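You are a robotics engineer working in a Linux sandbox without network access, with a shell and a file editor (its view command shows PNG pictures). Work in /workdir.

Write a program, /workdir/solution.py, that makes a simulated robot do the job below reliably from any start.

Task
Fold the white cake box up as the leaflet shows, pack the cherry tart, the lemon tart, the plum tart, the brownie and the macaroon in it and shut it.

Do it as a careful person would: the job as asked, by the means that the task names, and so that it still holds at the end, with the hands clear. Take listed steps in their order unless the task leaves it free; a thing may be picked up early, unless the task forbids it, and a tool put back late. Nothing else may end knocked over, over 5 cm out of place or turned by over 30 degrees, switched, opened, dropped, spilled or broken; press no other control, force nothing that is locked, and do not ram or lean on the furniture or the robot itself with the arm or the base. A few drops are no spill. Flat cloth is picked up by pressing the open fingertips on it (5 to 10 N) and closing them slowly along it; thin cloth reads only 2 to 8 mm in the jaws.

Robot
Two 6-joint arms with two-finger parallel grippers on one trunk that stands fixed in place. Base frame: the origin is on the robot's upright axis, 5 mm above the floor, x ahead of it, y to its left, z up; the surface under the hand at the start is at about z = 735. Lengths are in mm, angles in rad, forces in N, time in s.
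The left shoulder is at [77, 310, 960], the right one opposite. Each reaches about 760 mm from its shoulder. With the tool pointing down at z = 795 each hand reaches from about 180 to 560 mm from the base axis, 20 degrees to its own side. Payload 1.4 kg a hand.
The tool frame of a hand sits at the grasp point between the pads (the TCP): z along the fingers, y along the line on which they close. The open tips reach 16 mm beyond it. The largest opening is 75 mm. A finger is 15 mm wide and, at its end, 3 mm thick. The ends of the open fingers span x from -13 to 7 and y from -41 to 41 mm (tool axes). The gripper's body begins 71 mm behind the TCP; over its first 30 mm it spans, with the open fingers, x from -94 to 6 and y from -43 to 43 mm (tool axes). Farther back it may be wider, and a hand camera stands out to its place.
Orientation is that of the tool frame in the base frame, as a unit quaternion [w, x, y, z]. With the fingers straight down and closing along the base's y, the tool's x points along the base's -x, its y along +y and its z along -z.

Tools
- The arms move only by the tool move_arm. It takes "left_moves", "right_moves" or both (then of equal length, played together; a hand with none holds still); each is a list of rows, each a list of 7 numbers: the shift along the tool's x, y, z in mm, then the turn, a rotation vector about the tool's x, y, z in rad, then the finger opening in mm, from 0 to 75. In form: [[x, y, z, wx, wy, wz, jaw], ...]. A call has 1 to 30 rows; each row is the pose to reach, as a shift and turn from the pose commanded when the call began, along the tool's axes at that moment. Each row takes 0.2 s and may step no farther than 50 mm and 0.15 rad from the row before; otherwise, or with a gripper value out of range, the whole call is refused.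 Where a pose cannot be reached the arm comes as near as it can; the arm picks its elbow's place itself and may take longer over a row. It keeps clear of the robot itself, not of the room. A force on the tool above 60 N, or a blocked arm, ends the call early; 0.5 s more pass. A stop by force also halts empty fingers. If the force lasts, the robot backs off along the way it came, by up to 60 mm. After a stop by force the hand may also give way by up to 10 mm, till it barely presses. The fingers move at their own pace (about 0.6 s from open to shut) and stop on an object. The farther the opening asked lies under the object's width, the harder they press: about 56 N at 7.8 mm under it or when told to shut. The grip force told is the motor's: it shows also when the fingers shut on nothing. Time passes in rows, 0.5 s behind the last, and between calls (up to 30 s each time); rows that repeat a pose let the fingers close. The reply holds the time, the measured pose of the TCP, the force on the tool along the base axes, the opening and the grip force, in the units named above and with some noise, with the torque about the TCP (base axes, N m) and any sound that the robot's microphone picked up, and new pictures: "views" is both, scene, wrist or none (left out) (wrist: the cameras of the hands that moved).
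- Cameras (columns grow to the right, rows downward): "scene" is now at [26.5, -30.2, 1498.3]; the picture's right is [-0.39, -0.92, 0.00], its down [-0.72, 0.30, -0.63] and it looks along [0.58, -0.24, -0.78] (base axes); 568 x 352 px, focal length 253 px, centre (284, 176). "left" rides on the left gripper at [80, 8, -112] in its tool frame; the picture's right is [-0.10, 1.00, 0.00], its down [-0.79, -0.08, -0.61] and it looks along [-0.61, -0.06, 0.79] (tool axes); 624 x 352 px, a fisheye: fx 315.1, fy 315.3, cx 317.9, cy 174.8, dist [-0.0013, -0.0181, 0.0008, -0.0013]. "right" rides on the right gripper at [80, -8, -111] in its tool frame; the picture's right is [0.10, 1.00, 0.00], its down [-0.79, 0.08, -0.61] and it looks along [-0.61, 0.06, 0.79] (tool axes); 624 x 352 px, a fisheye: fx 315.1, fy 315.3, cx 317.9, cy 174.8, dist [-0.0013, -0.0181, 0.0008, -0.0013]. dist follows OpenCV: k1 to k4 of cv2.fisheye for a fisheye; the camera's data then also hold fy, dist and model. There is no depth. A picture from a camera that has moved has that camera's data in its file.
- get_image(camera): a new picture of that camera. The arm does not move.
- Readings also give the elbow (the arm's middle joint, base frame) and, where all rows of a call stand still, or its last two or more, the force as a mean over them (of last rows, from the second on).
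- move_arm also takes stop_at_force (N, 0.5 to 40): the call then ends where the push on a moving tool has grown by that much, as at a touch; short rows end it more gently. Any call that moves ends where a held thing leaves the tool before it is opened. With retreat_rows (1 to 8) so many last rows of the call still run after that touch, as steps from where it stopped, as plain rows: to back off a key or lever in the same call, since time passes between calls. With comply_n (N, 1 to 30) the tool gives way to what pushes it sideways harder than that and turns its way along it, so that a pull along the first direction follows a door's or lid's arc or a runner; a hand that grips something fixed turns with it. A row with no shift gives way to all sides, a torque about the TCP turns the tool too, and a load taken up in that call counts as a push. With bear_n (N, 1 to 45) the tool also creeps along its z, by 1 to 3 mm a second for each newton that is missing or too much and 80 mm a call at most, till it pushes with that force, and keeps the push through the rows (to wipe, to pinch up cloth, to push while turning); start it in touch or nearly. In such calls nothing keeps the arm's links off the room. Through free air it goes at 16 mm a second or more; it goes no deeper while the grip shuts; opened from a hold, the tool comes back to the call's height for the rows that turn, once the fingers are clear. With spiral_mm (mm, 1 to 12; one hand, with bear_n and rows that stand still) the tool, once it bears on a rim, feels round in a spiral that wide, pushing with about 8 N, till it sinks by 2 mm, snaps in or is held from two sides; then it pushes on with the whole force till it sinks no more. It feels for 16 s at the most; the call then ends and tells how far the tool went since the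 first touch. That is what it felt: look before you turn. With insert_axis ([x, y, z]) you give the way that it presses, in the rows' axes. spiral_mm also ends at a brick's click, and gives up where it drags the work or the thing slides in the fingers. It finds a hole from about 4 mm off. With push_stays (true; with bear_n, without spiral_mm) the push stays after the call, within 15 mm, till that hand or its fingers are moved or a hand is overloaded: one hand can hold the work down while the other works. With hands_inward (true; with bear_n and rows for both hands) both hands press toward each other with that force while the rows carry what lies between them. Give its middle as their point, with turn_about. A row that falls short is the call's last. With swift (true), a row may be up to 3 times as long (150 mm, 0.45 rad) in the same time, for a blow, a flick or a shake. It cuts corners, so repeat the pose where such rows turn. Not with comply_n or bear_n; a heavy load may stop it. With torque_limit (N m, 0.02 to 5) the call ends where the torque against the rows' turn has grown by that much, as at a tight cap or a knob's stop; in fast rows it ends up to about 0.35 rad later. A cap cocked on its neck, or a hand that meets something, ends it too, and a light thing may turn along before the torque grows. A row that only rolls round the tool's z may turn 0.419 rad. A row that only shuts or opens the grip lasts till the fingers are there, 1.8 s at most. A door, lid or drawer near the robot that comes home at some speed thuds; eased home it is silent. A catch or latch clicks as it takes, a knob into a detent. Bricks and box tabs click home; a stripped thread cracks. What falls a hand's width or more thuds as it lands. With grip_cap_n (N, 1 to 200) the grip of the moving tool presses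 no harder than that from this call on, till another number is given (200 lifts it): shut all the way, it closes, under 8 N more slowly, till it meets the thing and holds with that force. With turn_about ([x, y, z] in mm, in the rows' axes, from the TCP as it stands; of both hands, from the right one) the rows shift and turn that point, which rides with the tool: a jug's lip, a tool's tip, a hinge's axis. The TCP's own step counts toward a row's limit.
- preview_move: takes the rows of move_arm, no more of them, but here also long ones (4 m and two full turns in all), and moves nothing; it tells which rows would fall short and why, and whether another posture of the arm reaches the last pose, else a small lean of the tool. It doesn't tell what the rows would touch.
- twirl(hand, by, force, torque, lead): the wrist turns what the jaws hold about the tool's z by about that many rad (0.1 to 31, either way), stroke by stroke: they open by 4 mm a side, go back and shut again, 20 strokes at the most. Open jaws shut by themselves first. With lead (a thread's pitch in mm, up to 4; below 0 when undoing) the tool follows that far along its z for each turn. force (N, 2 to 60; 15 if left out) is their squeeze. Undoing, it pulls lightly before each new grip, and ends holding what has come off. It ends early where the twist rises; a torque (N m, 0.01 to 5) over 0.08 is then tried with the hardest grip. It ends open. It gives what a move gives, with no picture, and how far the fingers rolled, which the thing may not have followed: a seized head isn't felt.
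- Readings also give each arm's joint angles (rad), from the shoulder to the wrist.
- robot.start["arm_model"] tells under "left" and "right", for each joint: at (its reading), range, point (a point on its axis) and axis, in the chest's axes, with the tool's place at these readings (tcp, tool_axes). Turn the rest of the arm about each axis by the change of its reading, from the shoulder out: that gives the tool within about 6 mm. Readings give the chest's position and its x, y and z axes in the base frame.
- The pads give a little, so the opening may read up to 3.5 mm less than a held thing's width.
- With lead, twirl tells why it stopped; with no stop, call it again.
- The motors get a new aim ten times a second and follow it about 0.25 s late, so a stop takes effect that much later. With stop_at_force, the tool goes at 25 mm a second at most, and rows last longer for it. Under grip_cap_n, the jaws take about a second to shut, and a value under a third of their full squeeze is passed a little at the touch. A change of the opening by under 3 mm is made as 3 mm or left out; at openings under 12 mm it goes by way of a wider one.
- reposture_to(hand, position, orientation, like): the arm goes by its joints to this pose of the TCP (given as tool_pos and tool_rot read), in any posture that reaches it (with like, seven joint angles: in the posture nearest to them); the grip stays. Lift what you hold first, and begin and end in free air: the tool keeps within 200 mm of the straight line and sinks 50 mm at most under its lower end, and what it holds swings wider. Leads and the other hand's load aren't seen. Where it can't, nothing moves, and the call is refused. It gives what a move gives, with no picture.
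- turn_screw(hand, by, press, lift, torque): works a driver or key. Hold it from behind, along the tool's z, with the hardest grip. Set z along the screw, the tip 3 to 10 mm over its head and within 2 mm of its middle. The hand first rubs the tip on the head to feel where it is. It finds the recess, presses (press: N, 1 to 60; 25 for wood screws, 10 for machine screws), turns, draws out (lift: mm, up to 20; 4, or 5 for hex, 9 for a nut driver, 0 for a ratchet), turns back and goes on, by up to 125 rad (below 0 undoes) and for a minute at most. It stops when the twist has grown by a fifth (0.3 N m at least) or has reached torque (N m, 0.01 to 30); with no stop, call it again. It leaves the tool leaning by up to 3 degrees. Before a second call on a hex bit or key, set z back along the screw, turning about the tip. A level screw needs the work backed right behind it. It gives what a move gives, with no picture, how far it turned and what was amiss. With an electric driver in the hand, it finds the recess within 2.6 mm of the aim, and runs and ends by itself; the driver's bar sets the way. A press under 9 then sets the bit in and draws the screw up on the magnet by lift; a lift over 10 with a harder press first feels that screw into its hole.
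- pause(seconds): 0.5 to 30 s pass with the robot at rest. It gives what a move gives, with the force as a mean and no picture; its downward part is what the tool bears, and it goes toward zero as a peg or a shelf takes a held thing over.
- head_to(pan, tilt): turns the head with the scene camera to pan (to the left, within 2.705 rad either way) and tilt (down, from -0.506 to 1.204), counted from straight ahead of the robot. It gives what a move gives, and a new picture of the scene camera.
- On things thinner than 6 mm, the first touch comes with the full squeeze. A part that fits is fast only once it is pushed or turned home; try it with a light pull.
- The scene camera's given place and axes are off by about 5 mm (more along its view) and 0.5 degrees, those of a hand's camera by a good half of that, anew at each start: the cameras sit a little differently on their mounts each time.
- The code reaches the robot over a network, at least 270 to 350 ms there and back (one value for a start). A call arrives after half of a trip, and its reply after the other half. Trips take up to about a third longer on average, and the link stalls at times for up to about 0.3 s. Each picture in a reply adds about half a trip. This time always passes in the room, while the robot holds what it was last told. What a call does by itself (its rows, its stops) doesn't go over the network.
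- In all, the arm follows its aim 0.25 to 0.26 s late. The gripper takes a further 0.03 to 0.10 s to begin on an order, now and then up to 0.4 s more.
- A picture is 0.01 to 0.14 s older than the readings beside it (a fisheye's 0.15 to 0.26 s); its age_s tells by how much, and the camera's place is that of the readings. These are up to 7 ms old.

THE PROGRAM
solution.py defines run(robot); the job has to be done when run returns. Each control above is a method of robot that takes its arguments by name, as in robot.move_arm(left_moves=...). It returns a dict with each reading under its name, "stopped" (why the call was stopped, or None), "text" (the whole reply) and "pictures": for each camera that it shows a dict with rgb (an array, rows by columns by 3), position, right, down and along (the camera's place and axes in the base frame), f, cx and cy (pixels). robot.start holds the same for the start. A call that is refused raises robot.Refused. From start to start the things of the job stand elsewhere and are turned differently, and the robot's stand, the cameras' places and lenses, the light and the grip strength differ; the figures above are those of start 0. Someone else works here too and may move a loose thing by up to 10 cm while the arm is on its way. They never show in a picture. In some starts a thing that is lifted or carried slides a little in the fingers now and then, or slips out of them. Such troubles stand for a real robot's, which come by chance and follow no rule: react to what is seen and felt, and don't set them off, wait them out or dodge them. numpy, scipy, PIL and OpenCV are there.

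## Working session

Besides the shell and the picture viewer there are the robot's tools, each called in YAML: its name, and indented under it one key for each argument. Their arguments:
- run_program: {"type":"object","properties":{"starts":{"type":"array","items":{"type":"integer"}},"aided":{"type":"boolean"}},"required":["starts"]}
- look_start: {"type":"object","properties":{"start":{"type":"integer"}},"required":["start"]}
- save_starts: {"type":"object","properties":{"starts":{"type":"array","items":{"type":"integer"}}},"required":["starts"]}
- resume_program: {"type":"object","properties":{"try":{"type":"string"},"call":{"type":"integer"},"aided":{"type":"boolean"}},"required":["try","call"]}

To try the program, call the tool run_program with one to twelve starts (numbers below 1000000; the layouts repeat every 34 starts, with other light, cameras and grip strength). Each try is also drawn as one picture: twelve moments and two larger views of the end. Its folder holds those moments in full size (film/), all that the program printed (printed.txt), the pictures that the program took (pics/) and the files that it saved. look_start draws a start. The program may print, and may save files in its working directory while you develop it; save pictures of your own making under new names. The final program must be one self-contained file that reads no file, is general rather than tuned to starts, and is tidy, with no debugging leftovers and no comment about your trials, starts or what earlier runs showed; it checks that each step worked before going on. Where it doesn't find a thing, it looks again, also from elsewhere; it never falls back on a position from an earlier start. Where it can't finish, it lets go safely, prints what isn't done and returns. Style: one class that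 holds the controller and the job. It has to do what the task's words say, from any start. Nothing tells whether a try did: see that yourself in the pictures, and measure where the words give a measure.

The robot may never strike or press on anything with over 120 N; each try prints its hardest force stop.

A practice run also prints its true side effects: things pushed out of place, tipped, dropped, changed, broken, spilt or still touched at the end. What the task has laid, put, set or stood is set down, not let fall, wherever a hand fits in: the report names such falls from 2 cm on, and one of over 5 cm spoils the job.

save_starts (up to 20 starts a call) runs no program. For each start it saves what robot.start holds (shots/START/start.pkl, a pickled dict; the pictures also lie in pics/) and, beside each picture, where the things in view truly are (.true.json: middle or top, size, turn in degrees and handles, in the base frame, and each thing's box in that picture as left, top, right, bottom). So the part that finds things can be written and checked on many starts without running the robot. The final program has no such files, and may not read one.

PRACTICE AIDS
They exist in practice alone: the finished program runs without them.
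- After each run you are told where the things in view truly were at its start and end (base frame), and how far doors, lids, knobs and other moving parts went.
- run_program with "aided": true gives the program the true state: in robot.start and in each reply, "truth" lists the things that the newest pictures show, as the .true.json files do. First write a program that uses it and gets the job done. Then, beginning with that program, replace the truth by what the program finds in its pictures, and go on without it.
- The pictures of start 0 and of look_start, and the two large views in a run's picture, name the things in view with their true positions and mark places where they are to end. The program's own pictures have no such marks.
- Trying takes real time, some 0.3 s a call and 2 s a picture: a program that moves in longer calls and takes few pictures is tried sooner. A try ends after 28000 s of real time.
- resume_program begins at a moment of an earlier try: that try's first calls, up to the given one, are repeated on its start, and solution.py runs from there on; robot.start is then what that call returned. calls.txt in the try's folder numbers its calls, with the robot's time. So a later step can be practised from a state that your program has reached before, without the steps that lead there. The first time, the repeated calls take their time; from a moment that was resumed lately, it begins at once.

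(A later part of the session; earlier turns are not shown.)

run_program:
  starts: [50,108,122]
  aided: true

```text
start 50: the program ran to its end; ended at 190 s after 61 calls; force stops 0; side effects: none; picture: runs/163_start50/film.png
truly, at the start (base frame, mm): white cake box middle [495.0, -22.0, 750.0], turned -178.0 degrees; cherry tart middle [531.0, 290.0, 771.0], turned -25.0 degrees; white cake box inside top [495.0, -24.0, 751.0], turned -178.0 degrees; lemon tart middle [459.0, 325.0, 771.0], turned 12.0 degrees; plum tart middle [388.0, 360.0, 771.0], turned 49.0 degrees; brownie middle [532.0, 373.0, 772.0], turned -17.0 degrees; macaroon middle [451.0, 412.0, 773.0], turned -25.0 degrees; white cake box right side middle [378.0, -26.0, 750.0], turned to 0.0 degrees (shut 90.0, open 0.0); white cake box right front ear middle [374.0, 83.0, 750.0], turned to 0.0 degrees (shut 90.0, open 0.0); white cake box right back ear middle [382.0, -133.0, 750.0], turned to 0.0 degrees (shut 90.0, open 0.0); white cake box front wall middle [491.0, 85.0, 750.0], turned to -0.0 degrees (shut 90.0, open 0.0); white cake box wall top middle [490.0, 109.0, 750.0], turned to -0.0 degrees (shut 90.0, open 0.0); white cake box inner wall middle [489.0, 132.0, 750.0], turned to 0.0 degrees (shut 90.0, open 0.0); cooling board middle [475.0, 359.0, 754.0], turned 65.0 degrees; white cake box back wall middle [499.0, -129.0, 750.0], turned to -0.0 degrees (shut 90.0, open 0.0); white cake box right lid wing middle [395.0, -238.0, 750.0], turned to 0.0 degrees (shut 90.0, open 0.0)
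truly, at the end (base frame, mm): white cake box middle [430.0, 63.0, 750.0], turned -177.0 degrees; cherry tart middle [531.0, 290.0, 771.0], turned -25.0 degrees; white cake box inside top [430.0, 62.0, 752.0], turned -177.0 degrees; lemon tart middle [459.0, 325.0, 771.0], turned 12.0 degrees; plum tart middle [388.0, 360.0, 771.0], turned 49.0 degrees; brownie middle [532.0, 373.0, 772.0], turned -17.0 degrees; macaroon middle [451.0, 412.0, 773.0], turned -25.0 degrees; cooling board middle [475.0, 359.0, 754.0], turned 65.0 degrees; white cake box lid flap middle [447.0, -243.0, 750.0], turned to 0.4 degrees (shut 90.0, open 0.0); white cake box right lid wing middle [334.0, -154.0, 750.0], turned to 0.1 degrees (shut 90.0, open 0.0); white cake box right front ear middle [308.0, 165.0, 758.0], turned to 7.2 degrees (shut 90.0, open 0.0); white cake box inner wall middle [421.0, 218.0, 750.0], turned to 0.0 degrees (shut 90.0, open 0.0); white cake box wall top middle [422.0, 194.0, 750.0], turned to 1.0 degrees (shut 90.0, open 0.0)
truly, parts that move: white cake box right side turns from 90 (shut) to 0 (open) degrees: 0 at the start, 0 to 35.5 on the way, 13 at the end; white cake box right front ear turns from 90 (shut) to 0 (open) degrees: 0 at the start, 0 to 25.6 on the way, 7.2 at the end; white cake box right back ear turns from 90 (shut) to 0 (open) degrees: 0 at the start, 0 to 0 on the way, 0 at the end; white cake box front wall turns from 90 (shut) to 0 (open) degrees: -0 at the start, -0.4 to 3.3 on the way, -0 at the end; white cake box wall top turns from 90 (shut) to 0 (open) degrees: -0 at the start, -0 to 1 on the way, 1 at the end; white cake box inner wall turns from 90 (shut) to 0 (open) degrees: 0 at the start, 0 to 0 on the way, 0 at the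 end; white cake box back wall turns from 90 (shut) to 0 (open) degrees: -0 at the start, -1.4 to 0.1 on the way, 0 at the end; white cake box right lid wing turns from 90 (shut) to 0 (open) degrees: 0 at the start, 0 to 0.1 on the way, 0.1 at the end

start 108: the program ran to its end; ended at 212 s after 70 calls; force stops 0; side effects: none; picture: runs/163_start108/film.png
truly, at the start (base frame, mm): white cake box middle [469.0, -120.0, 745.0], turned -170.0 degrees; cherry tart middle [451.0, 229.0, 767.0], turned -153.0 degrees; white cake box inside top [469.0, -121.0, 747.0], turned -170.0 degrees; lemon tart middle [523.0, 265.0, 767.0], turned -116.0 degrees; plum tart middle [595.0, 300.0, 767.0], turned -79.0 degrees; brownie middle [516.0, 178.0, 768.0], turned -145.0 degrees; macaroon middle [597.0, 218.0, 768.0], turned -153.0 degrees; white cake box right front ear middle [335.0, -33.0, 745.0], turned to 0.0 degrees (shut 90.0, open 0.0); white cake box right side middle [354.0, -140.0, 745.0], turned to 0.0 degrees (shut 90.0, open 0.0); white cake box wall top middle [446.0, 9.0, 745.0], turned to -0.0 degrees (shut 90.0, open 0.0); white cake box front wall middle [450.0, -14.0, 745.0], turned to -0.0 degrees (shut 90.0, open 0.0); white cake box inner wall middle [442.0, 32.0, 745.0], turned to 0.0 degrees (shut 90.0, open 0.0); white cake box right back ear middle [373.0, -245.0, 745.0], turned to 0.0 degrees (shut 90.0, open 0.0); white cake box back wall middle [488.0, -225.0, 745.0], turned to -0.0 degrees (shut 90.0, open 0.0); white cake box left front ear middle [565.0, 8.0, 745.0], turned to 0.0 degrees (shut 90.0, open 0.0); white cake box left side middle [584.0, -99.0, 745.0], turned to 0.0 degrees (shut 90.0, open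 0.0)
truly, at the end (base frame, mm): white cake box middle [413.0, -160.0, 746.0], turned -165.0 degrees; cherry tart middle [451.0, 229.0, 767.0], turned -153.0 degrees; white cake box inside top [413.0, -162.0, 747.0], turned -165.0 degrees; lemon tart middle [523.0, 265.0, 767.0], turned -116.0 degrees; plum tart middle [595.0, 300.0, 767.0], turned -79.0 degrees; brownie middle [516.0, 178.0, 768.0], turned -145.0 degrees; macaroon middle [597.0, 218.0, 768.0], turned -153.0 degrees; white cake box right lid wing middle [364.0, -393.0, 746.0], turned to 0.0 degrees (shut 90.0, open 0.0); white cake box right back ear middle [327.0, -293.0, 746.0], turned to 1.3 degrees (shut 90.0, open 0.0); white cake box lid flap middle [492.0, -456.0, 745.0], turned to -0.0 degrees (shut 90.0, open 0.0); white cake box lid middle [467.0, -362.0, 745.0], turned to 0.0 degrees (shut 90.0, open 0.0); white cake box right side middle [300.0, -190.0, 746.0], turned to 0.0 degrees (shut 90.0, open 0.0); white cake box back wall middle [440.0, -263.0, 746.0], turned to -0.0 degrees (shut 90.0, open 0.0); white cake box left lid wing middle [572.0, -337.0, 746.0], turned to 0.1 degrees (shut 90.0, open 0.0)
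truly, parts that move: white cake box right front ear turns from 90 (shut) to 0 (open) degrees: 0 at the start, 0 to 0 on the way, 0 at the end; white cake box right side turns from 90 (shut) to 0 (open) degrees: 0 at the start, 0 to 0 on the way, 0 at the end; white cake box wall top turns from 90 (shut) to 0 (open) degrees: -0 at the start, -0 to 0.9 on the way, 0.9 at the end; white cake box front wall turns from 90 (shut) to 0 (open) degrees: -0 at the start, -0.1 to -0 on the way, -0 at the end; white cake box inner wall turns from 90 (shut) to 0 (open) degrees: 0 at the start, 0 to 0 on the way, -0 at the end; white cake box right back ear turns from 90 (shut) to 0 (open) degrees: 0 at the start, 0 to 1.4 on the way, 1.3 at the end; white cake box back wall turns from 90 (shut) to 0 (open) degrees: -0 at the start, -0 to 1.2 on the way, -0 at the end; white cake box left front ear turns from 90 (shut) to 0 (open) degrees: 0 at the start, 0 to 0 on the way, -0 at the end

start 122: the program ran to its end; ended at 105 s after 30 calls; force stops 0; side effects: none; picture: runs/163_start122/film.png
truly, at the start (base frame, mm): white cake box middle [417.0, -49.0, 747.0], turned -174.0 degrees; cherry tart middle [408.0, 350.0, 768.0], turned 107.0 degrees; white cake box inside top [418.0, -50.0, 749.0], turned -174.0 degrees; lemon tart middle [430.0, 273.0, 768.0], turned 144.0 degrees; plum tart middle [453.0, 196.0, 768.0], turned -179.0 degrees; brownie middle [346.0, 294.0, 770.0], turned 115.0 degrees; macaroon middle [372.0, 208.0, 770.0], turned 107.0 degrees; white cake box right side middle [301.0, -61.0, 747.0], turned to 0.0 degrees (shut 90.0, open 0.0); white cake box right front ear middle [290.0, 47.0, 747.0], turned to 0.0 degrees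 (shut 90.0, open 0.0); white cake box right back ear middle [312.0, -167.0, 747.0], turned to 0.0 degrees (shut 90.0, open 0.0); white cake box front wall middle [406.0, 58.0, 747.0], turned to -0.0 degrees (shut 90.0, open 0.0); white cake box wall top middle [404.0, 82.0, 747.0], turned to -0.0 degrees (shut 90.0, open 0.0); white cake box inner wall middle [401.0, 105.0, 747.0], turned to 0.0 degrees (shut 90.0, open 0.0); white cake box back wall middle [429.0, -155.0, 747.0], turned to -0.0 degrees (shut 90.0, open 0.0); cooling board middle [395.0, 262.0, 752.0], turned -163.0 degrees; white cake box right lid wing middle [332.0, -271.0, 747.0], turned to 0.0 degrees (shut 90.0, open 0.0)
truly, at the end (base frame, mm): white cake box middle [413.0, -50.0, 747.0], turned -174.0 degrees; cherry tart middle [408.0, 350.0, 768.0], turned 107.0 degrees; white cake box inside top [414.0, -52.0, 749.0], turned -174.0 degrees; lemon tart middle [430.0, 273.0, 768.0], turned 144.0 degrees; plum tart middle [453.0, 196.0, 768.0], turned -179.0 degrees; brownie middle [346.0, 294.0, 770.0], turned 115.0 degrees; macaroon middle [372.0, 208.0, 770.0], turned 107.0 degrees; white cake box left back ear middle [540.0, -144.0, 754.0], turned to 6.5 degrees (shut 90.0, open 0.0); white cake box left lid wing middle [542.0, -250.0, 747.0], turned to 0.1 degrees (shut 90.0, open 0.0); white cake box left side middle [529.0, -38.0, 751.0], turned to 12.1 degrees (shut 90.0, open 0.0); white cake box back wall middle [424.0, -157.0, 747.0], turned to -0.0 degrees (shut 90.0, open 0.0); white cake box lid middle [435.0, -258.0, 747.0], turned to 0.0 degrees (shut 90.0, open 0.0); white cake box left front ear middle [518.0, 70.0, 751.0], turned to -0.1 degrees (shut 90.0, open 0.0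); white cake box right back ear middle [308.0, -168.0, 752.0], turned to 6.1 degrees (shut 90.0, open 0.0); white cake box lid flap middle [445.0, -355.0, 747.0], turned to -0.0 degrees (shut 90.0, open 0.0); white cake box right lid wing middle [328.0, -272.0, 747.0], turned to 0.1 degrees (shut 90.0, open 0.0)
truly, parts that move: white cake box right side turns from 90 (shut) to 0 (open) degrees: 0 at the start, 0 to 16.6 on the way, 6.5 at the end; white cake box right front ear turns from 90 (shut) to 0 (open) degrees: 0 at the start, 0 to 0 on the way, -0 at the end; white cake box right back ear turns from 90 (shut) to 0 (open) degrees: 0 at the start, 0 to 20.2 on the way, 6.1 at the end; white cake box front wall turns from 90 (shut) to 0 (open) degrees: -0 at the start, -0 to -0 on the way, -0 at the end; white cake box wall top turns from 90 (shut) to 0 (open) degrees: -0 at the start, -0 to -0 on the way, -0 at the end; white cake box inner wall turns from 90 (shut) to 0 (open) degrees: 0 at the start, 0 to 0 on the way, 0 at the end; white cake box back wall turns from 90 (shut) to 0 (open) degrees: -0 at the start, -0 to 6.4 on the way, -0 at the end; white cake box right lid wing turns from 90 (shut) to 0 (open) degrees: 0 at the start, 0 to 0.1 on the way, 0.1 at the end
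```

```bash
cd /workdir/dev; for d in ../runs/163*; do echo $d; grep -E "@|FAIL|EXC|lift|drift" $d/notes.txt | cut -c1-150; done
```

```text
../runs/163_start108
 15   bend sideR plan 58 lift 42 0.0
 17 @ sideR l-1/111/22 0 held [0.0, 0.0, 0.0] set [0.0, 0.0, 0.0] est [-1, 0, 1]
 24   bend sideR plan 57 lift 42 0.0
 26 @ sideR l-1/111/22 1 held [0.0, 0.0, 0.0] set [0.0, 0.0, 0.0] est [-1, 0, 1]
 33   bend sideR plan 57 lift 41 0.1
 35 @ sideR l-1/111/22 2 held [0.0, 0.0, 0.0] set [0.0, 0.0, 0.0] est [0, 0, 0]
 52   bend sideL plan 58 lift 42 0.0
 53   drift 14
 54 @ sideL r-1/107/0 0 held [3.8, 0.0, 1.1] set [3.8, 0.0, 1.1] est [1, 2, 2]
 63 FAIL a move ended early (stopped in row 11 (right hand): the arm was blocked (hand on something outside); the comma ['prise:2247', 'prise:1185', '
../runs/163_start122
 16   bend sideR plan 58 lift 40 0.1
 17   drift -15
 18 @ sideR r+1/-107/0 0 held [6.5, -0.0, 6.1] set [6.5, -0.0, 6.1] est [5, 0, 6]
 28   bend sideL plan 58 lift 43 3.6
 30 @ sideL r+1/107/0 0 held [33.5, -0.0, 23.9] set [12.1, -0.1, 6.5] est [11, 6, 8]
../runs/163_start50
 21   bend sideR plan 58 lift 42 0.0
 23 @ sideR l-1/111/22 0 held [0.0, 0.0, 0.0] set [0.0, 0.0, 0.0] est [-1, 0, 1]
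 36   bend sideR plan 57 lift 43 3.9
 37   drift -17
 38 @ sideR l-1/111/22 1 held [35.5, 25.6, 0.0] set [13.0, 7.2, 0.0] est [10, 8, 2]
 52 FAIL a move ended early (stopped in row 11 (left hand): the arm was blocked (hand on something outside); the comman ['prise:2247', 'prise:1185', '
```

```bash
cd /workdir/dev; cat p5_plan.py
```

```text
    # ------------------------------------------------------------------ moving the box to where the arms reach

    @staticmethod
    def laid(places, points):
        """Points of the box frame, seen from above, for each place (x, y, yaw) of the box."""
        spots = (places[:, 0] + 1j * places[:, 1])[:, None] + np.exp(1j * places[:, 2:]) * (points[:, 0] + 1j * points[:, 1])
        return np.dstack([spots.real, spots.imag])

    def footing(self, places):
        """For places of the box: how far it keeps from other things, and how far its floor and all of it are on the table."""
        points = apply(inverse(self.box()), self.box_points())[:, :2]
        hull = points[ConvexHull(points).vertices]
        outline = cells(self.laid(places, finer([*hull, hull[0]], 6)))
        floor = cells(self.laid(places, np.array(PANELS['floor'][3])))
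        return sample(self.free, outline).min(1), sample(self.table, floor).min(1), sample(self.table, outline).min(1)

    def juts_out(self):
        """Whether the box has slid too far over the table's edge."""
        return self.footing(self.x[None, PLACE])[1][0] < -45

    def slide_path(self, target):
        """Places along the shortest clear way for the box to the target; None if there is none."""
        middle = apply(inverse(self.box()), self.box_points()).mean(0, keepdims=True)
        ends = np.array([self.x[PLACE], target])
        ends[:, :2] = self.laid(ends, middle)[:, 0]
        turn, paths = wrapped(target[2] - self.x[5]), []
        for by in [turn] + [turn - 2 * np.pi * np.sign(turn)] * int(abs(turn) > 2):
            ends[1, 2] = ends[0, 2] + by
            for dx, dy, share in product(range(-120, 121, 30), range(-120, 121, 30), (.5, .1, .9)):
                via = np.array([*ends[:, :2].mean(0) + [dx, dy], ends[0, 2] + by * share])
                paths.append(finer([ends[0], via, ends[1]], 6 + int(4 * abs(turn))))
        paths = np.array(sorted(paths, key=lambda path: np.linalg.norm(np.diff(path, axis=0) * [1, 1, 150], axis=1).sum()))
        places = paths.reshape(-1, 3)
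        places[:, :2] = self.laid(places, -middle)[:, 0]
        free, floor, _ = (part.reshape(len(paths), -1) for part in self.footing(places))
        clear = (free.min(1) > min(free[0, 0] - 1, 12)) & (floor.min(1) > min(floor[0, 0] - 1, -60))
        return places.reshape(paths.shape)[clear.argmax()] if clear.any() else None

    def pinching(self, grip, place, height=18, jaw=0):
        """The jaws round a wall of the box, if that lay at the place."""
        name, stance, tilt = grip
        x = self.x.copy()
        x[PLACE] = place
        return self.fingertip(self.box(x) @ inverse(self.box()) @ self.crease(name), stance,
                              polar(height, 90 - tilt) + [-3.4 if name == 'front' else 1, 0], tilt, jaw)

    def slide_grip(self, path):
        """The wall, stance and tilt by which the box gets farthest along a path, and that part of the path."""
        points, best = self.obstacles(box=False), (1, None)
        own = self.box_points()
        at_first = np.vstack([points, own[own[:, 2] > self.x[2] + 75], self.contents()])
        walls = [name for name in ('sideR', 'sideL', 'front') if self.angle(name) > 70]
        tilts = (0,) if 'front' in walls else (0, 20)
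        for tilt, stance, name in product(tilts, self.stances(('right', 'left'), (0, 35, -35), (0, 15, 28)), walls):
            at = partial(self.pinching, (name, stance, tilt))
            if self.room(stance.hand, [at(path[0], z, 44) for z in (18, 70)], at_first) > 3:
                count = 0
                while count < len(path) and self.room(stance.hand, [at(path[count], z) for z in (18, 70)], points) > 3:
                    count += 1
                best = max(best, (count, (name, stance, tilt)), key=lambda item: item[0])
                if count == len(path):
                    break
        return best[1], path[:best[0]]

    def slide(self, target):
        """Takes the box by a standing wall and slides it to a place, with new grips as they are needed."""
        for _ in range(6):
            if np.linalg.norm(target[:2] - self.x[:2]) < 8 and abs(wrapped(target[2] - self.x[5])) < .05:
                return
            path = self.slide_path(target)
            grip, path = (None, None) if path is None else self.slide_grip(path)
            if grip is None:
                break
            hand, at = grip[1].hand, partial(self.pinching, grip)
            self.calibrate(hand)
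            self.park(OTHER[hand])
            self.hover(hand, lambda: at(self.x[PLACE], 70, 44))
            if np.linalg.norm(path[0, :2] - self.x[:2]) > 10:
                continue
            here, there = self.x[PLACE], path[-1]
            self.move(**{hand: [at(here, 70, 44), at(here, 18, 44), at(here)]}, speed=80, hold=9, grip=25)
            if self.reading[hand + '_gripper_width'] > 14:
                raise Trouble('the jaws did not close on the wall')
            self.move(**{hand: [at(place) for place in path[1:]]}, speed=70, hold=2)
            self.x[PLACE] = there
            self.see(self.move(**{hand: [at(there, 18, 44)] * 3 + [at(there, 70, 44)]}, speed=80, hold=2, grip=200, views='both'))
        raise Trouble('the box cannot be slid to where the arms reach it')

    def draw(self, spots, shift, points):
        """Presses the tip of a shut hand on one of the spots that spots() gives, draws it along and takes pictures."""
        def ways(option):
            index, hand, lean = option
            spot = spots()[index] + .1 * lean * UP
            R, force = self.downward(hand, spot, lean=lean), -12 * UP

            def at(offset, push=0 * UP):
                return Way(pose(R, spot + offset - R @ TIP), 0., np.r_[push, np.cross(R @ TIP, push)])

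            return [at(60 * UP), at(5 * UP), at(-UP)._replace(speed=30), at(0, force), at(0, force + 4 * unit(shift)),
                    at(shift, force + 4 * unit(shift)), at(shift, force), at(shift + 3 * UP), at(shift + 70 * UP)]

        room, option = self.roomiest(product(range(len(spots())), ('right', 'left'), (20, 35, 45, 3)),
                                     lambda each: self.room(each[1], ways(each), points))
        if room < 0:
            raise Trouble('a fingertip has no room to draw a thing nearer')
        hand = option[1]
        self.calibrate(hand)
        self.park(OTHER[hand])
        self.hover(hand, lambda: ways(option)[0])
        return self.move(**{hand: ways(option)}, speed=60, hold=2, views='both')

    def draw_board(self):
        """Draws the board a little nearer if a pastry on it lies at the very end of both arms' reach."""
        far = any(min(np.linalg.norm((place[:3] - SHOULDER[hand])[:2]) for hand in HANDS) > FAR for place in self.loose.values())
        if far and sample(depth(self.board), cells(self.box_points() - NUDGE)[None]).max() < -8:
            spots = np.insert(GRID[depth(self.board) > 18][::2], 2, self.x[2] + BOARD, 1)
            spots = spots[np.argsort(np.abs(spots[:, 1] - spots[:, 1].mean()) + spots[:, 0] / 2)[:60]]
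            pastries = [self.pastry_points(*item) for item in self.loose.items()]
            self.draw(lambda: spots, NUDGE, np.vstack([self.scenery['standing'], *pastries]))
            self.park(*HANDS)
            self.take_stock(self.views(self.call('get_image', camera='scene')['pictures'])[0])

    def draw_box(self, shift):
        """Draws the box along under a fingertip. If that slides on the card, it pushes the card by its edge instead."""
        def on_card():
            return apply(self.box(), [[u, v, CARD] for v in (60, 140, -20) for u in (0, -60, 60)])

        def behind_edge():
            points = self.box_points()[:, :2]
            line = points.mean(0) - np.outer(range(0, 300, 2), unit(shift[:2]))
            return np.insert(line[cdist(line, points).min(1) > 12][:1], 2, self.x[2], 1)

        start = self.x[PLACE]
        for spots, idle in ((on_card, 0), (behind_edge, 8)):
            if (self.x[PLACE] - start) @ shift < shift @ shift / 3:
                reply = self.draw(spots, shift + idle * unit(shift), self.obstacles())
                self.x[PLACE] += shift
                self.loosen(20, 8)
                self.see(reply)

    def drag(self, step):
        """Draws the box to a place near by where the step has room, if there is one."""
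        shifts = np.array([shift for shift in product(range(-180, 121, 15), range(-240, 241, 15), [0]) if any(shift)])
        shifts = shifts[np.argsort(np.linalg.norm(shifts, axis=1) + np.linalg.norm(self.x[PLACE] + shifts - WORKPLACE, axis=1) / 2)]
        places = self.x[PLACE] + shifts
        free, floor, _ = self.footing(np.vstack([places + 10 * unit(shifts), self.x[PLACE]]))
        best, shift = 0, None
        for i in np.flatnonzero((free > min(free[-1] - 1, 12))[:-1] & (floor[:-1] > 15)):
            merit = self.prospects(places[i], [step])
            if merit > best + .03:
                best, shift = merit, shifts[i] + 10 * unit(shifts[i])
            if best > 1.3:
                break
        if shift is not None:
            self.draw_box(shift)

    def prospects(self, place, steps):
        """For how many of the steps in a row there is room to spare with the box at a place; the fraction tells how much."""
        saved, rooms, count = self.x, [], 0
        self.x = saved.copy()
        self.x[PLACE] = place
        for step in steps:
            rooms.append(step.plan()[0])
            if rooms[-1] < ENOUGH + 5:
                break
            count += 1
        self.x = saved
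        return count + min(AMPLE, *rooms[:count or 1]) / AMPLE / 2

    def best_place(self, steps, margin=8):
        """A free place for the box at which the most steps can be done; None if the first can be done nowhere.

        The floor keeps a margin to the table's edge, or juts out a little if it has to.
        """
        shifts = np.array(list(product(range(-75, 136, 15), range(-225, 126, 25), np.radians(range(-40, 41, 8)))))
        places = WORKPLACE + shifts
        free, floor, whole = self.footing(places)
        cost = ((shifts / [30, 60, .22]) ** 2).sum(1) + np.clip(20 - whole, 0, 60) / 12
        places = places[[i for i in np.argsort(cost) if free[i] > 18 and floor[i] > margin]]
        best, few = (0, None), [*places[:24], *places[24:300:8], *places[300::25]]
        for count, place in enumerate([*few, *places[24:]]):
            if best[0] > len(steps) or best[0] > 1 and count >= len(few):
                break
            merit = self.prospects(place, steps)
            if merit > best[0] and self.slide_path(place) is not None:
                best = (merit, place)
        return best[1] if best[0] > 1 or margin < 0 else self.best_place(steps, -30)

    def make_room(self, steps):
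        """Moves the box if the first of the steps lacks room. Returns how the hands stand for that step."""
        room, choice = steps[0].plan()
        if room < ENOUGH or self.juts_out():
            if self.slide_grip([self.x[PLACE]] * 2)[0] is None or self.failures == 2:
                self.drag(steps[0])
            elif (place := self.best_place(steps)) is not None:
                self.slide(place)
            room, choice = steps[0].plan()
        if room < 0:
            raise Trouble('the arms do not reach')
        return choice
```

```bash
cd /workdir/dev; ls; wc -l p*_*.py; cat mk.sh
```

```text
an1.py
an2.py
an3.py
an4.py
an5.py
an6.py
an7.py
an8.py
an_arms.py
base0.py
bx.py
cam.py
dbg.py
e_dent.py
e_dr.py
e_ear.py
e_ear2.py
e_flat.py
e_grip.py
e_l0.py
e_l1.py
e_mu.py
e_part.py
e_pr.py
e_roll.py
e_shut.py
e_sq.py
e_var.py
e_x.py
earsim.py
ed.py
en.py
er.py
exp.py
exp1.py
exp_arms.py
exp_click.py
exp_horn.py
exp_lift.py
exp_lift2.py
exp_pack.py
exp_roll.py
exp_shut.py
exp_stroke.py
exp_stroke2.py
exp_tuck.py
fake.py
fk.sh
fl.py
gq.py
gr.py
gs.py
gv.py
jt.py
kin.py
lib.py
logs.py
lp.py
ls.py
ls2.py
mac.py
map.py
mk.sh
mont.py
mv.py
nt.sh
old
old_p1.txt
ortho.py
ov.py
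p0_head.py
p1_arm.py
p2_see.py
p3_survey.py
p4_fold.py
p5_plan.py
p6_pack.py
p7_shut.py
p8_job.py
part.sh
pd.py
pd2.py
pd3.py
pl.py
pr.py
pt.py
reach.py
rl.py
sk.py
sm.sh
sq.sh
st_bend.py
st_first.py
t_.py
t_col.py
t_drag.py
t_far.py
t_find.py
t_first.py
t_like.py
t_near.py
t_pack.py
t_press.py
t_roll.py
t_roll2.py
t_see.py
t_shut.py
t_tex.py
tab.py
tab2.py
tips.py
tk.py
tp.py
tr.py
truetip.py
vis.py
zoom.py
   321 p0_head.py
   325 p1_arm.py
   286 p2_see.py
   109 p3_survey.py
   480 p4_fold.py
   201 p5_plan.py
   261 p6_pack.py
   135 p7_shut.py
    75 p8_job.py
  2193 total
#!/bin/bash
# mk.sh [expfile] [run folder, call number to resume after]
cd /workdir; cat dev/p[0-9]*_*.py dev/dbg.py > dev/lib.py; cat dev/lib.py ${1:-dev/exp.py} > solution.py
if [ -n "$2" ]; then python3 - "$2" "$3" >> solution.py <<'P'
import sys,pickle,base64,zlib
L=pickle.load(open(sys.argv[1]+'/log.pkl','rb')); e=[e for _,_,e in L if e and e['n']==int(sys.argv[2])+1][0]
print('STATE=%r'%base64.b64encode(zlib.compress(pickle.dumps(e['pre']))))
P
fi
python3 -c "import solution"
```

```bash
cd /workdir/dev; cat p0_head.py
```

```text
"""Folds the cake box as its leaflet shows, packs the five pastries in it and shuts it.

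Lengths are in mm and poses are 4x4 matrices. The box frame has its origin on the table under the
middle of the box's floor, u towards the box's right side, v towards its back and z up.
"""
import re
from collections import namedtuple
from contextlib import suppress
from functools import cache, partial
from itertools import product

import cv2
import numpy as np
from scipy.spatial import ConvexHull
from scipy.spatial.distance import cdist
from scipy.spatial.transform import Rotation

HANDS = ('left', 'right')
OTHER = {'left': 'right', 'right': 'left'}
UP = np.array([0., 0., 1.])


def rotation(vector):
    return cv2.Rodrigues(np.asarray(vector, float))[0]


def rotvec(matrix):
    return Rotation.from_matrix(matrix).as_rotvec()


def unit(v):
    v = np.asarray(v, float)
    return v / (np.linalg.norm(v, axis=-1, keepdims=True) + 1e-12)


def about(axis, degrees):
    return rotation(unit(axis) * np.radians(degrees))


def pose(R=np.eye(3), p=(0, 0, 0)):
    M = np.eye(4)
    M[:3, :3], M[:3, 3] = R, p
    return M


def inverse(M):
    return pose(M[:3, :3].T, -M[:3, :3].T @ M[:3, 3])


def apply(M, points):
    return np.asarray(points, float) @ M[:3, :3].T + M[:3, 3]


def nudged(M, twist):
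    """The pose shifted by twist[:3] and turned on the spot by twist[3:]."""
    return pose(rotation(twist[3:]) @ M[:3, :3], M[:3, 3] + twist[:3])


def gap(A, B):
    """The twist that nudges pose A into pose B."""
    return np.r_[B[:3, 3] - A[:3, 3], rotvec(B[:3, :3] @ A[:3, :3].T)]


def inside(polygon, points):
    a = np.asarray(polygon, float)
    b = np.roll(a, -1, 0)
    x, y = points[:, 0, None], points[:, 1, None]
    cross = (b[:, 0] - a[:, 0]) * (y - a[:, 1]) / (b[:, 1] - a[:, 1] + 1e-12) + a[:, 0]
    return (((a[:, 1] > y) != (b[:, 1] > y)) & (x < cross)).sum(1) % 2 == 1


def project(picture, points):
    """Pixels of points that are given in the camera's own frame."""
    x, y, z = points[..., 0], points[..., 1], points[..., 2]
    if picture.get('model') == 'fisheye':
        r = np.hypot(x, y) + 1e-9
        angle = np.arctan2(r, z)
        scale = angle * np.polyval([*picture['dist'][::-1], 1], np.minimum(angle, 1.4) ** 2) / r
    else:
        scale = 1 / np.maximum(z, 1.)
    return np.stack([picture['cx'] + picture['f'] * scale * x,
                     picture['cy'] + picture.get('fy', picture['f']) * scale * y], -1)


def rays(picture, pixels):
    """Unit rays through pixels, in the camera's own frame."""
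    pixels = np.asarray(pixels, float)
    x = (pixels[..., 0] - picture['cx']) / picture['f']
    y = (pixels[..., 1] - picture['cy']) / picture.get('fy', picture['f'])
    if picture.get('model') != 'fisheye':
        return unit(np.stack([x, y, np.ones_like(x)], -1))
    angle = r = np.hypot(x, y) + 1e-9
    for _ in range(6):
        angle = r / np.polyval([*picture['dist'][::-1], 1], angle ** 2)
    return np.stack([np.sin(angle) * x / r, np.sin(angle) * y / r, np.cos(angle)], -1)


def sample(image, pixels):
    pixels = np.asarray(pixels, np.float32)
    return cv2.remap(image, pixels[..., 0], pixels[..., 1], cv2.INTER_LINEAR, borderMode=cv2.BORDER_REPLICATE)


def corners(low, high):
    return np.array([[x, y, z] for x in (low[0], high[0]) for y in (low[1], high[1]) for z in (low[2], high[2])], float)


def filled(vertices):
    """Points along the edges of a convex body."""
    pairs = np.unique(np.sort(ConvexHull(vertices).simplices[:, [[0, 1], [1, 2], [2, 0]]].reshape(-1, 2)), axis=0)
    return np.unique(np.vstack([np.linspace(a, b, int(np.linalg.norm(b - a) / 18) + 2) for a, b in vertices[pairs]]), axis=0)


def finer(path, parts):
    """The path with each leg cut into parts."""
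    path = np.array(path, float)
    return np.vstack([path[:1], *np.linspace(path[:-1], path[1:], parts + 1, axis=1)[:, 1:]])


def polar(radius, degrees):
    return radius * np.array([np.cos(np.radians(degrees)), np.sin(np.radians(degrees))])


def wrapped(radians):
    return (radians + np.pi) % (2 * np.pi) - np.pi


# A grid of places (x, y) on and around the table, CELL apart.
CELL = 4.
GRID = np.stack(np.meshgrid(np.arange(0, 1100, CELL), np.arange(-900, 760, CELL), indexing='ij'), -1)


def cells(points):
    """Column and row of places in the grid."""
    return (np.asarray(points)[..., 1::-1] - GRID[0, 0, ::-1]) / CELL


def disc(radius):
    return cv2.getStructuringElement(cv2.MORPH_ELLIPSE, (2 * radius + 1,) * 2)


def grown(mask, radius):
    return cv2.dilate(mask.astype(np.uint8), disc(radius)) > 0


def opened(mask, radius):
    return grown(~grown(~mask, radius), radius)


def depth(mask):
    """For each cell of the grid how far it lies inside the mask."""
    inner, outer = (cv2.distanceTransform(part.astype(np.uint8), cv2.DIST_L2, 5) for part in (mask, ~mask))
    return CELL * (inner - outer)


def largest_patch(mask):
    count, labels = cv2.connectedComponents(mask.astype(np.uint8))
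    return mask & (labels == np.bincount(labels.ravel(), mask.ravel(), count).argmax())


def convex(mask):
    if not mask.any():
        return mask
    return cv2.fillConvexPoly(mask.astype(np.uint8), cv2.convexHull(np.argwhere(mask)[:, ::-1].astype(np.int32)), 1) > 0


def beyond_edge(score):
    """The cells beyond the straight line that cuts the most negative score off the near side of the grid."""
    def cut(degrees):
        steps = ((GRID @ polar(1, degrees) + 900) / CELL).astype(int)
        total = np.cumsum(np.bincount(steps.ravel(), score.ravel()))
        return total.min(), steps > total.argmin()

    return min(map(cut, range(-50, 51)), key=lambda option: option[0])[1]


def blank_panels():
    """name: (parent, point on the crease, direction away from the crease, outline), on the flat blank."""
    def both(half):
        return half + [(-u, v) for u, v in half[::-1]]

    panels = {
        'floor': (None, None, None, both([(96.5, -86.5), (96.5, 86.5)])),
        'front': ('floor', (0, -86.5), (0, -1), both([(97.7, -127.7), (97.7, -86.5)])),
        'top': ('front', (0, -127.7), (0, -1), both([(93.7, -134.5), (93.7, -127.7)])),
        'inner': ('top', (0, -134.5), (0, -1), both([(37.5, -173.4), (37.5, -176.1), (72, -176.1), (72, -173.4),
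                                                     (91.7, -173.4), (93, -134.5)])),
        'back': ('floor', (0, 86.5), (0, 1), both([(96.5, 86.5), (96.5, 127.5)])),
        'lid': ('back', (0, 127.5), (0, 1), both([(92.3, 127.5), (92.3, 290.5)])),
        'flap': ('lid', (0, 290.5), (0, 1), both([(86.2, 290.5), (75.2, 323.5)]))}
    for name, s in (('R', 1), ('L', -1)):
        def mirrored(points):
            return [(s * u, v) for u, v in points][::s]

        panels['side' + name] = ('floor', (s * 96.5, 0), (s, 0), mirrored(
            [(96.5, -83.2), (137.5, -83.2), (137.5, 83.2), (96.5, 83.2)]))
        panels['fear' + name] = ('side' + name, (s * 117, -83.2), (0, -1), mirrored(
            [(99.8, -135.3), (124.3, -135.3), (135.4, -117.5), (135.4, -83.2), (99.8, -83.2)]))
        panels['bear' + name] = ('side' + name, (s * 117, 83.2), (0, 1), mirrored(
            [(99.5, 83.2), (135.4, 83.2), (135.4, 112.7), (124.3, 130.8), (99.5, 130.8)]))
        panels['wing' + name] = ('lid', (s * 92.3, 209), (s, 0), mirrored(
            [(92.3, 132), (102, 135.8), (111, 145.2), (118.3, 155.8), (124.8, 170), (124.8, 271), (92.3, 284)]))
    return panels


CARD = 3.
PANELS = blank_panels()
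NAMES = list(PANELS)
LENGTH = {name: ((np.array(outline) - point) @ away).max() for name, (_, point, away, outline) in PANELS.items() if point}
LENGTH['inner'] = 39.
SLOTS = [[(s * 36.5, -77.6), (s * 72.8, -77.6), (s * 72.8, -81.4), (s * 36.5, -81.4)][::s] for s in (1, -1)]


def turned_body(*rings, sides=16):
    """Points round a body, from its rings (radius, height)."""
    return np.array([[*polar(radius, (k + .5) * 360 / sides), z] for radius, z in rings for k in range(sides)])


# For each pastry its width, the height at which to grip it, whether it is brittle, its body and the part of it
# that shows its own colour.
Pastry = namedtuple('Pastry', 'width waist brittle body face')
TART = Pastry(46, 10, False, turned_body((19, 0), (23, 20)), turned_body((17, 20)))
PASTRIES = {'cherry tart': TART, 'lemon tart': TART, 'plum tart': TART,
            'brownie': Pastry(40, 11, False, *[turned_body((28, 0), (28, 24), sides=4)] * 2),
            'macaroon': Pastry(42, 6, True, *[turned_body((20, 0), (21, 6), (18, 16), (10, 23), (1, 25))] * 2)}

# The thickness of their board, the height at which they are carried, and how far the jaws may shut on them.
BOARD, CARRY, TIGHTEST = 12., 62., 32.

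# Places (u, v) for them in the box, and the room there.
BERTHS = [(-48, 41), (-48, -30), (48, 41), (48, -30), (0, 6), (0, 46), (0, -35), (-52, 6), (52, 6)]
UNDER_LID = [(-87, -73), (87, -73), (87, 88), (-87, 88)]

# A pastry farther than FAR from both shoulders is hard to reach; the board is then drawn nearer by NUDGE.
FAR, NUDGE = 670., np.array([-36., 0, 0])

# Colours against the white card's, as logarithms of red to green, green to blue and brightness: means and spreads.
COLOURS = {'cherry tart': ((1.1, 0, -1.2), (.3, .27, .35)),
           'lemon tart': ((.19, 1.2, -.5), (.06, .27, .35)),
           'plum tart': ((.48, -.4, -1.1), (.15, .25, .35)),
           'brownie': ((.25, .1, -1.15), (.05, .06, .35)),
           'macaroon': ((.13, .24, -.1), (.045, .05, .3)),
           'crust': ((.23, .48, -.4), (.05, .1, .35)),
           'board': ((.29, .33, -.75), (.055, .09, .35)),
           'table': ((-.25, .1, -.7), (.12, .08, .45)),
           'grey': ((0, 0, -.5), (.04, .05, .7))}
IN_GLARE = {'cherry tart': ('plum tart', 'brownie'), 'plum tart': ('brownie',), 'lemon tart': ('macaroon',)}

# Weights for the logarithms of red, green and blue that tell the green table from all else.
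GREEN = np.array([-.7, 1, -.3], np.float32)

# The right arm at zero angles, from the chest; the left one is its mirror image.
AXIS_POINTS = np.array([[60, -300, 0], [80, -300, 0], [80, -300, 264], [20, -300, 509], [20, -300, 583],
                        [20, -300, 583]], float)
AXES = np.array([[0, 0, 1], [0, 1, 0], [0, 1, 0], [0, 1, 0], [1, 0, 0], [0, 1, 0]], float)
TOOL = pose(about([1, 0, 0], -90), [64, -133.7, 583])
MIRROR = {'right': np.eye(4), 'left': np.diag([1., -1, 1, 1])}
SHOULDER = {hand: apply(MIRROR[hand], AXIS_POINTS[0]) for hand in HANDS}
SPAN = np.array([[-2.58, -1.53, .3, -1.535, .04, -2.055], [3.01, 2.05, 3.05, 1.535, 3.1, 2.055]])
STIFFNESS = np.array([68, 68, 68, 8.5, 8.5, 8.5]) * 1000
MOST_GIVE = .35
JOINT_LAG = np.array([.005, .011, .010, .008, .008, .008])

# In the tool frame: one finger with the jaws shut, the rest of the hand, and the end of the fingers.
FINGER = np.array([[6.5, 0, 16], [6.5, 2.5, 16], [-5.5, 0, 16], [-5.5, 2.5, 16], [7, 0, -66], [7, 25, -66],
                   [7, 25, -50], [7, 8, -12], [-56, 0, -36], [-56, 20, -40], [-94, 0, -55], [-94, 25, -55]], float)
BODY = [corners((-94, -45, -100), (7, 45, -62)), corners((-78, -34, -190), (-10, 34, -100)),
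        corners((-10, -22, -126), (95, 22, -98))]
FILLED = [filled(part) for part in [FINGER] + BODY]
TIP = np.array([.5, 0, 16])

# A waypoint: true pose, jaw opening, the push to exert there (force and moment) and speed in mm a second.
Way = namedtuple('Way', 'pose jaw push speed', defaults=(None, np.zeros(6), None))

# How a hand stands to a crease: which way round, where along it, and how far it leans to its camera's side.
Stance = namedtuple('Stance', 'hand flip along pitch')

# How a hand presses on the card: where in the box frame, with what heading, and how far it leans to its camera's side.
Hold = namedtuple('Hold', 'hand u v heading pitch')

# How a hand holds a pastry: the place of its foot, the way the fingers point, how far they lean and fall short of its middle,
# and the height at which they grip it.
Grasp = namedtuple('Grasp', 'x y z heading pitch short waist')

# A stroke presses this hard (N) and rolls the hand from HEEL to TILT. A crease keeps the share SET of what it was bent
# beyond FLEX. A flap counts as flat below FLAT, and its edge slides on a finger beyond STEEP (degrees).
PRESS, HEEL, TILT, SET, FLEX, FLAT, STEEP = 24., -5.5, 32., .62, 14., 8., 96.

# One try after another to prise a flat flap up: the pinch, a gentle pinch, the most press and an inward shove (N).
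PRISES = [(22, 9, 30, 0), (26.5, 11, 30, 0), (26.5, 13, 39, 3.5), (19, 15, 39, 0), (23, 17, 39, 3.5)]

# For each kind of flap the angle to bend it to, the angle at which it should rest afterwards, and the least that will do.
FOLDS = {'side': (163, 84, 75), 'top': (135, 52, 52), 'front': (84, 26, 26), 'wing': (165, 87, 83), 'flap': (112, 48, 48)}

# Angles and spreads of the creases that the locked front wall holds.
LOCKED = {'front': (89, 1), 'top': (88, 1), 'inner': (91, 1), 'sideR': (88.5, 1), 'sideL': (88.5, 1), 'fearR': (90, 1), 'fearL': (90, 1)}

# Angles from which to start looking for a panel that hangs on another one of unknown angle.
GUESSES = {'inner': (0, 30, 57, 99), 'lid': (0, 15, 30, 45, 60, 95)}

# Room to spare for a hand: no more than AMPLE is looked for, and with less than ENOUGH the box is moved.
AMPLE, ENOUGH = 20., 4.

# Where the hands wait, and the place of the box (x, y, yaw) at which both arms reach best round it.
PARKED = {hand: Way(pose(np.diag([-1., 1, -1]), [250, y, 1000]), 75.) for hand, y in zip(HANDS, (480, -480))}
WORKPLACE = np.array([415, -75, np.radians(185)])

# A step of the job and the creases that it bends: plan() gives its room and how the hands stand, do() takes the latter.
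Step = namedtuple('Step', 'what creases plan do')
TRIES = 4

# Layout of the filter's state: the box's pose, each arm's joint offsets and remaining pose error,
# the scene camera's pose error and the angles of the creases (degrees).
BOX, PLACE = slice(0, 6), [0, 1, 5]
OFFSETS = {'left': slice(6, 12), 'right': slice(18, 24)}
SLACK = {'left': slice(12, 18), 'right': slice(24, 30), 'scene': slice(30, 36)}
CREASE = {name: 35 + i for i, name in enumerate(NAMES) if i}
SLACK_SD = np.array([1.5, 1.5, 1.5, .006, .006, .006])


class Trouble(Exception):
    """A step that could not be done."""
```

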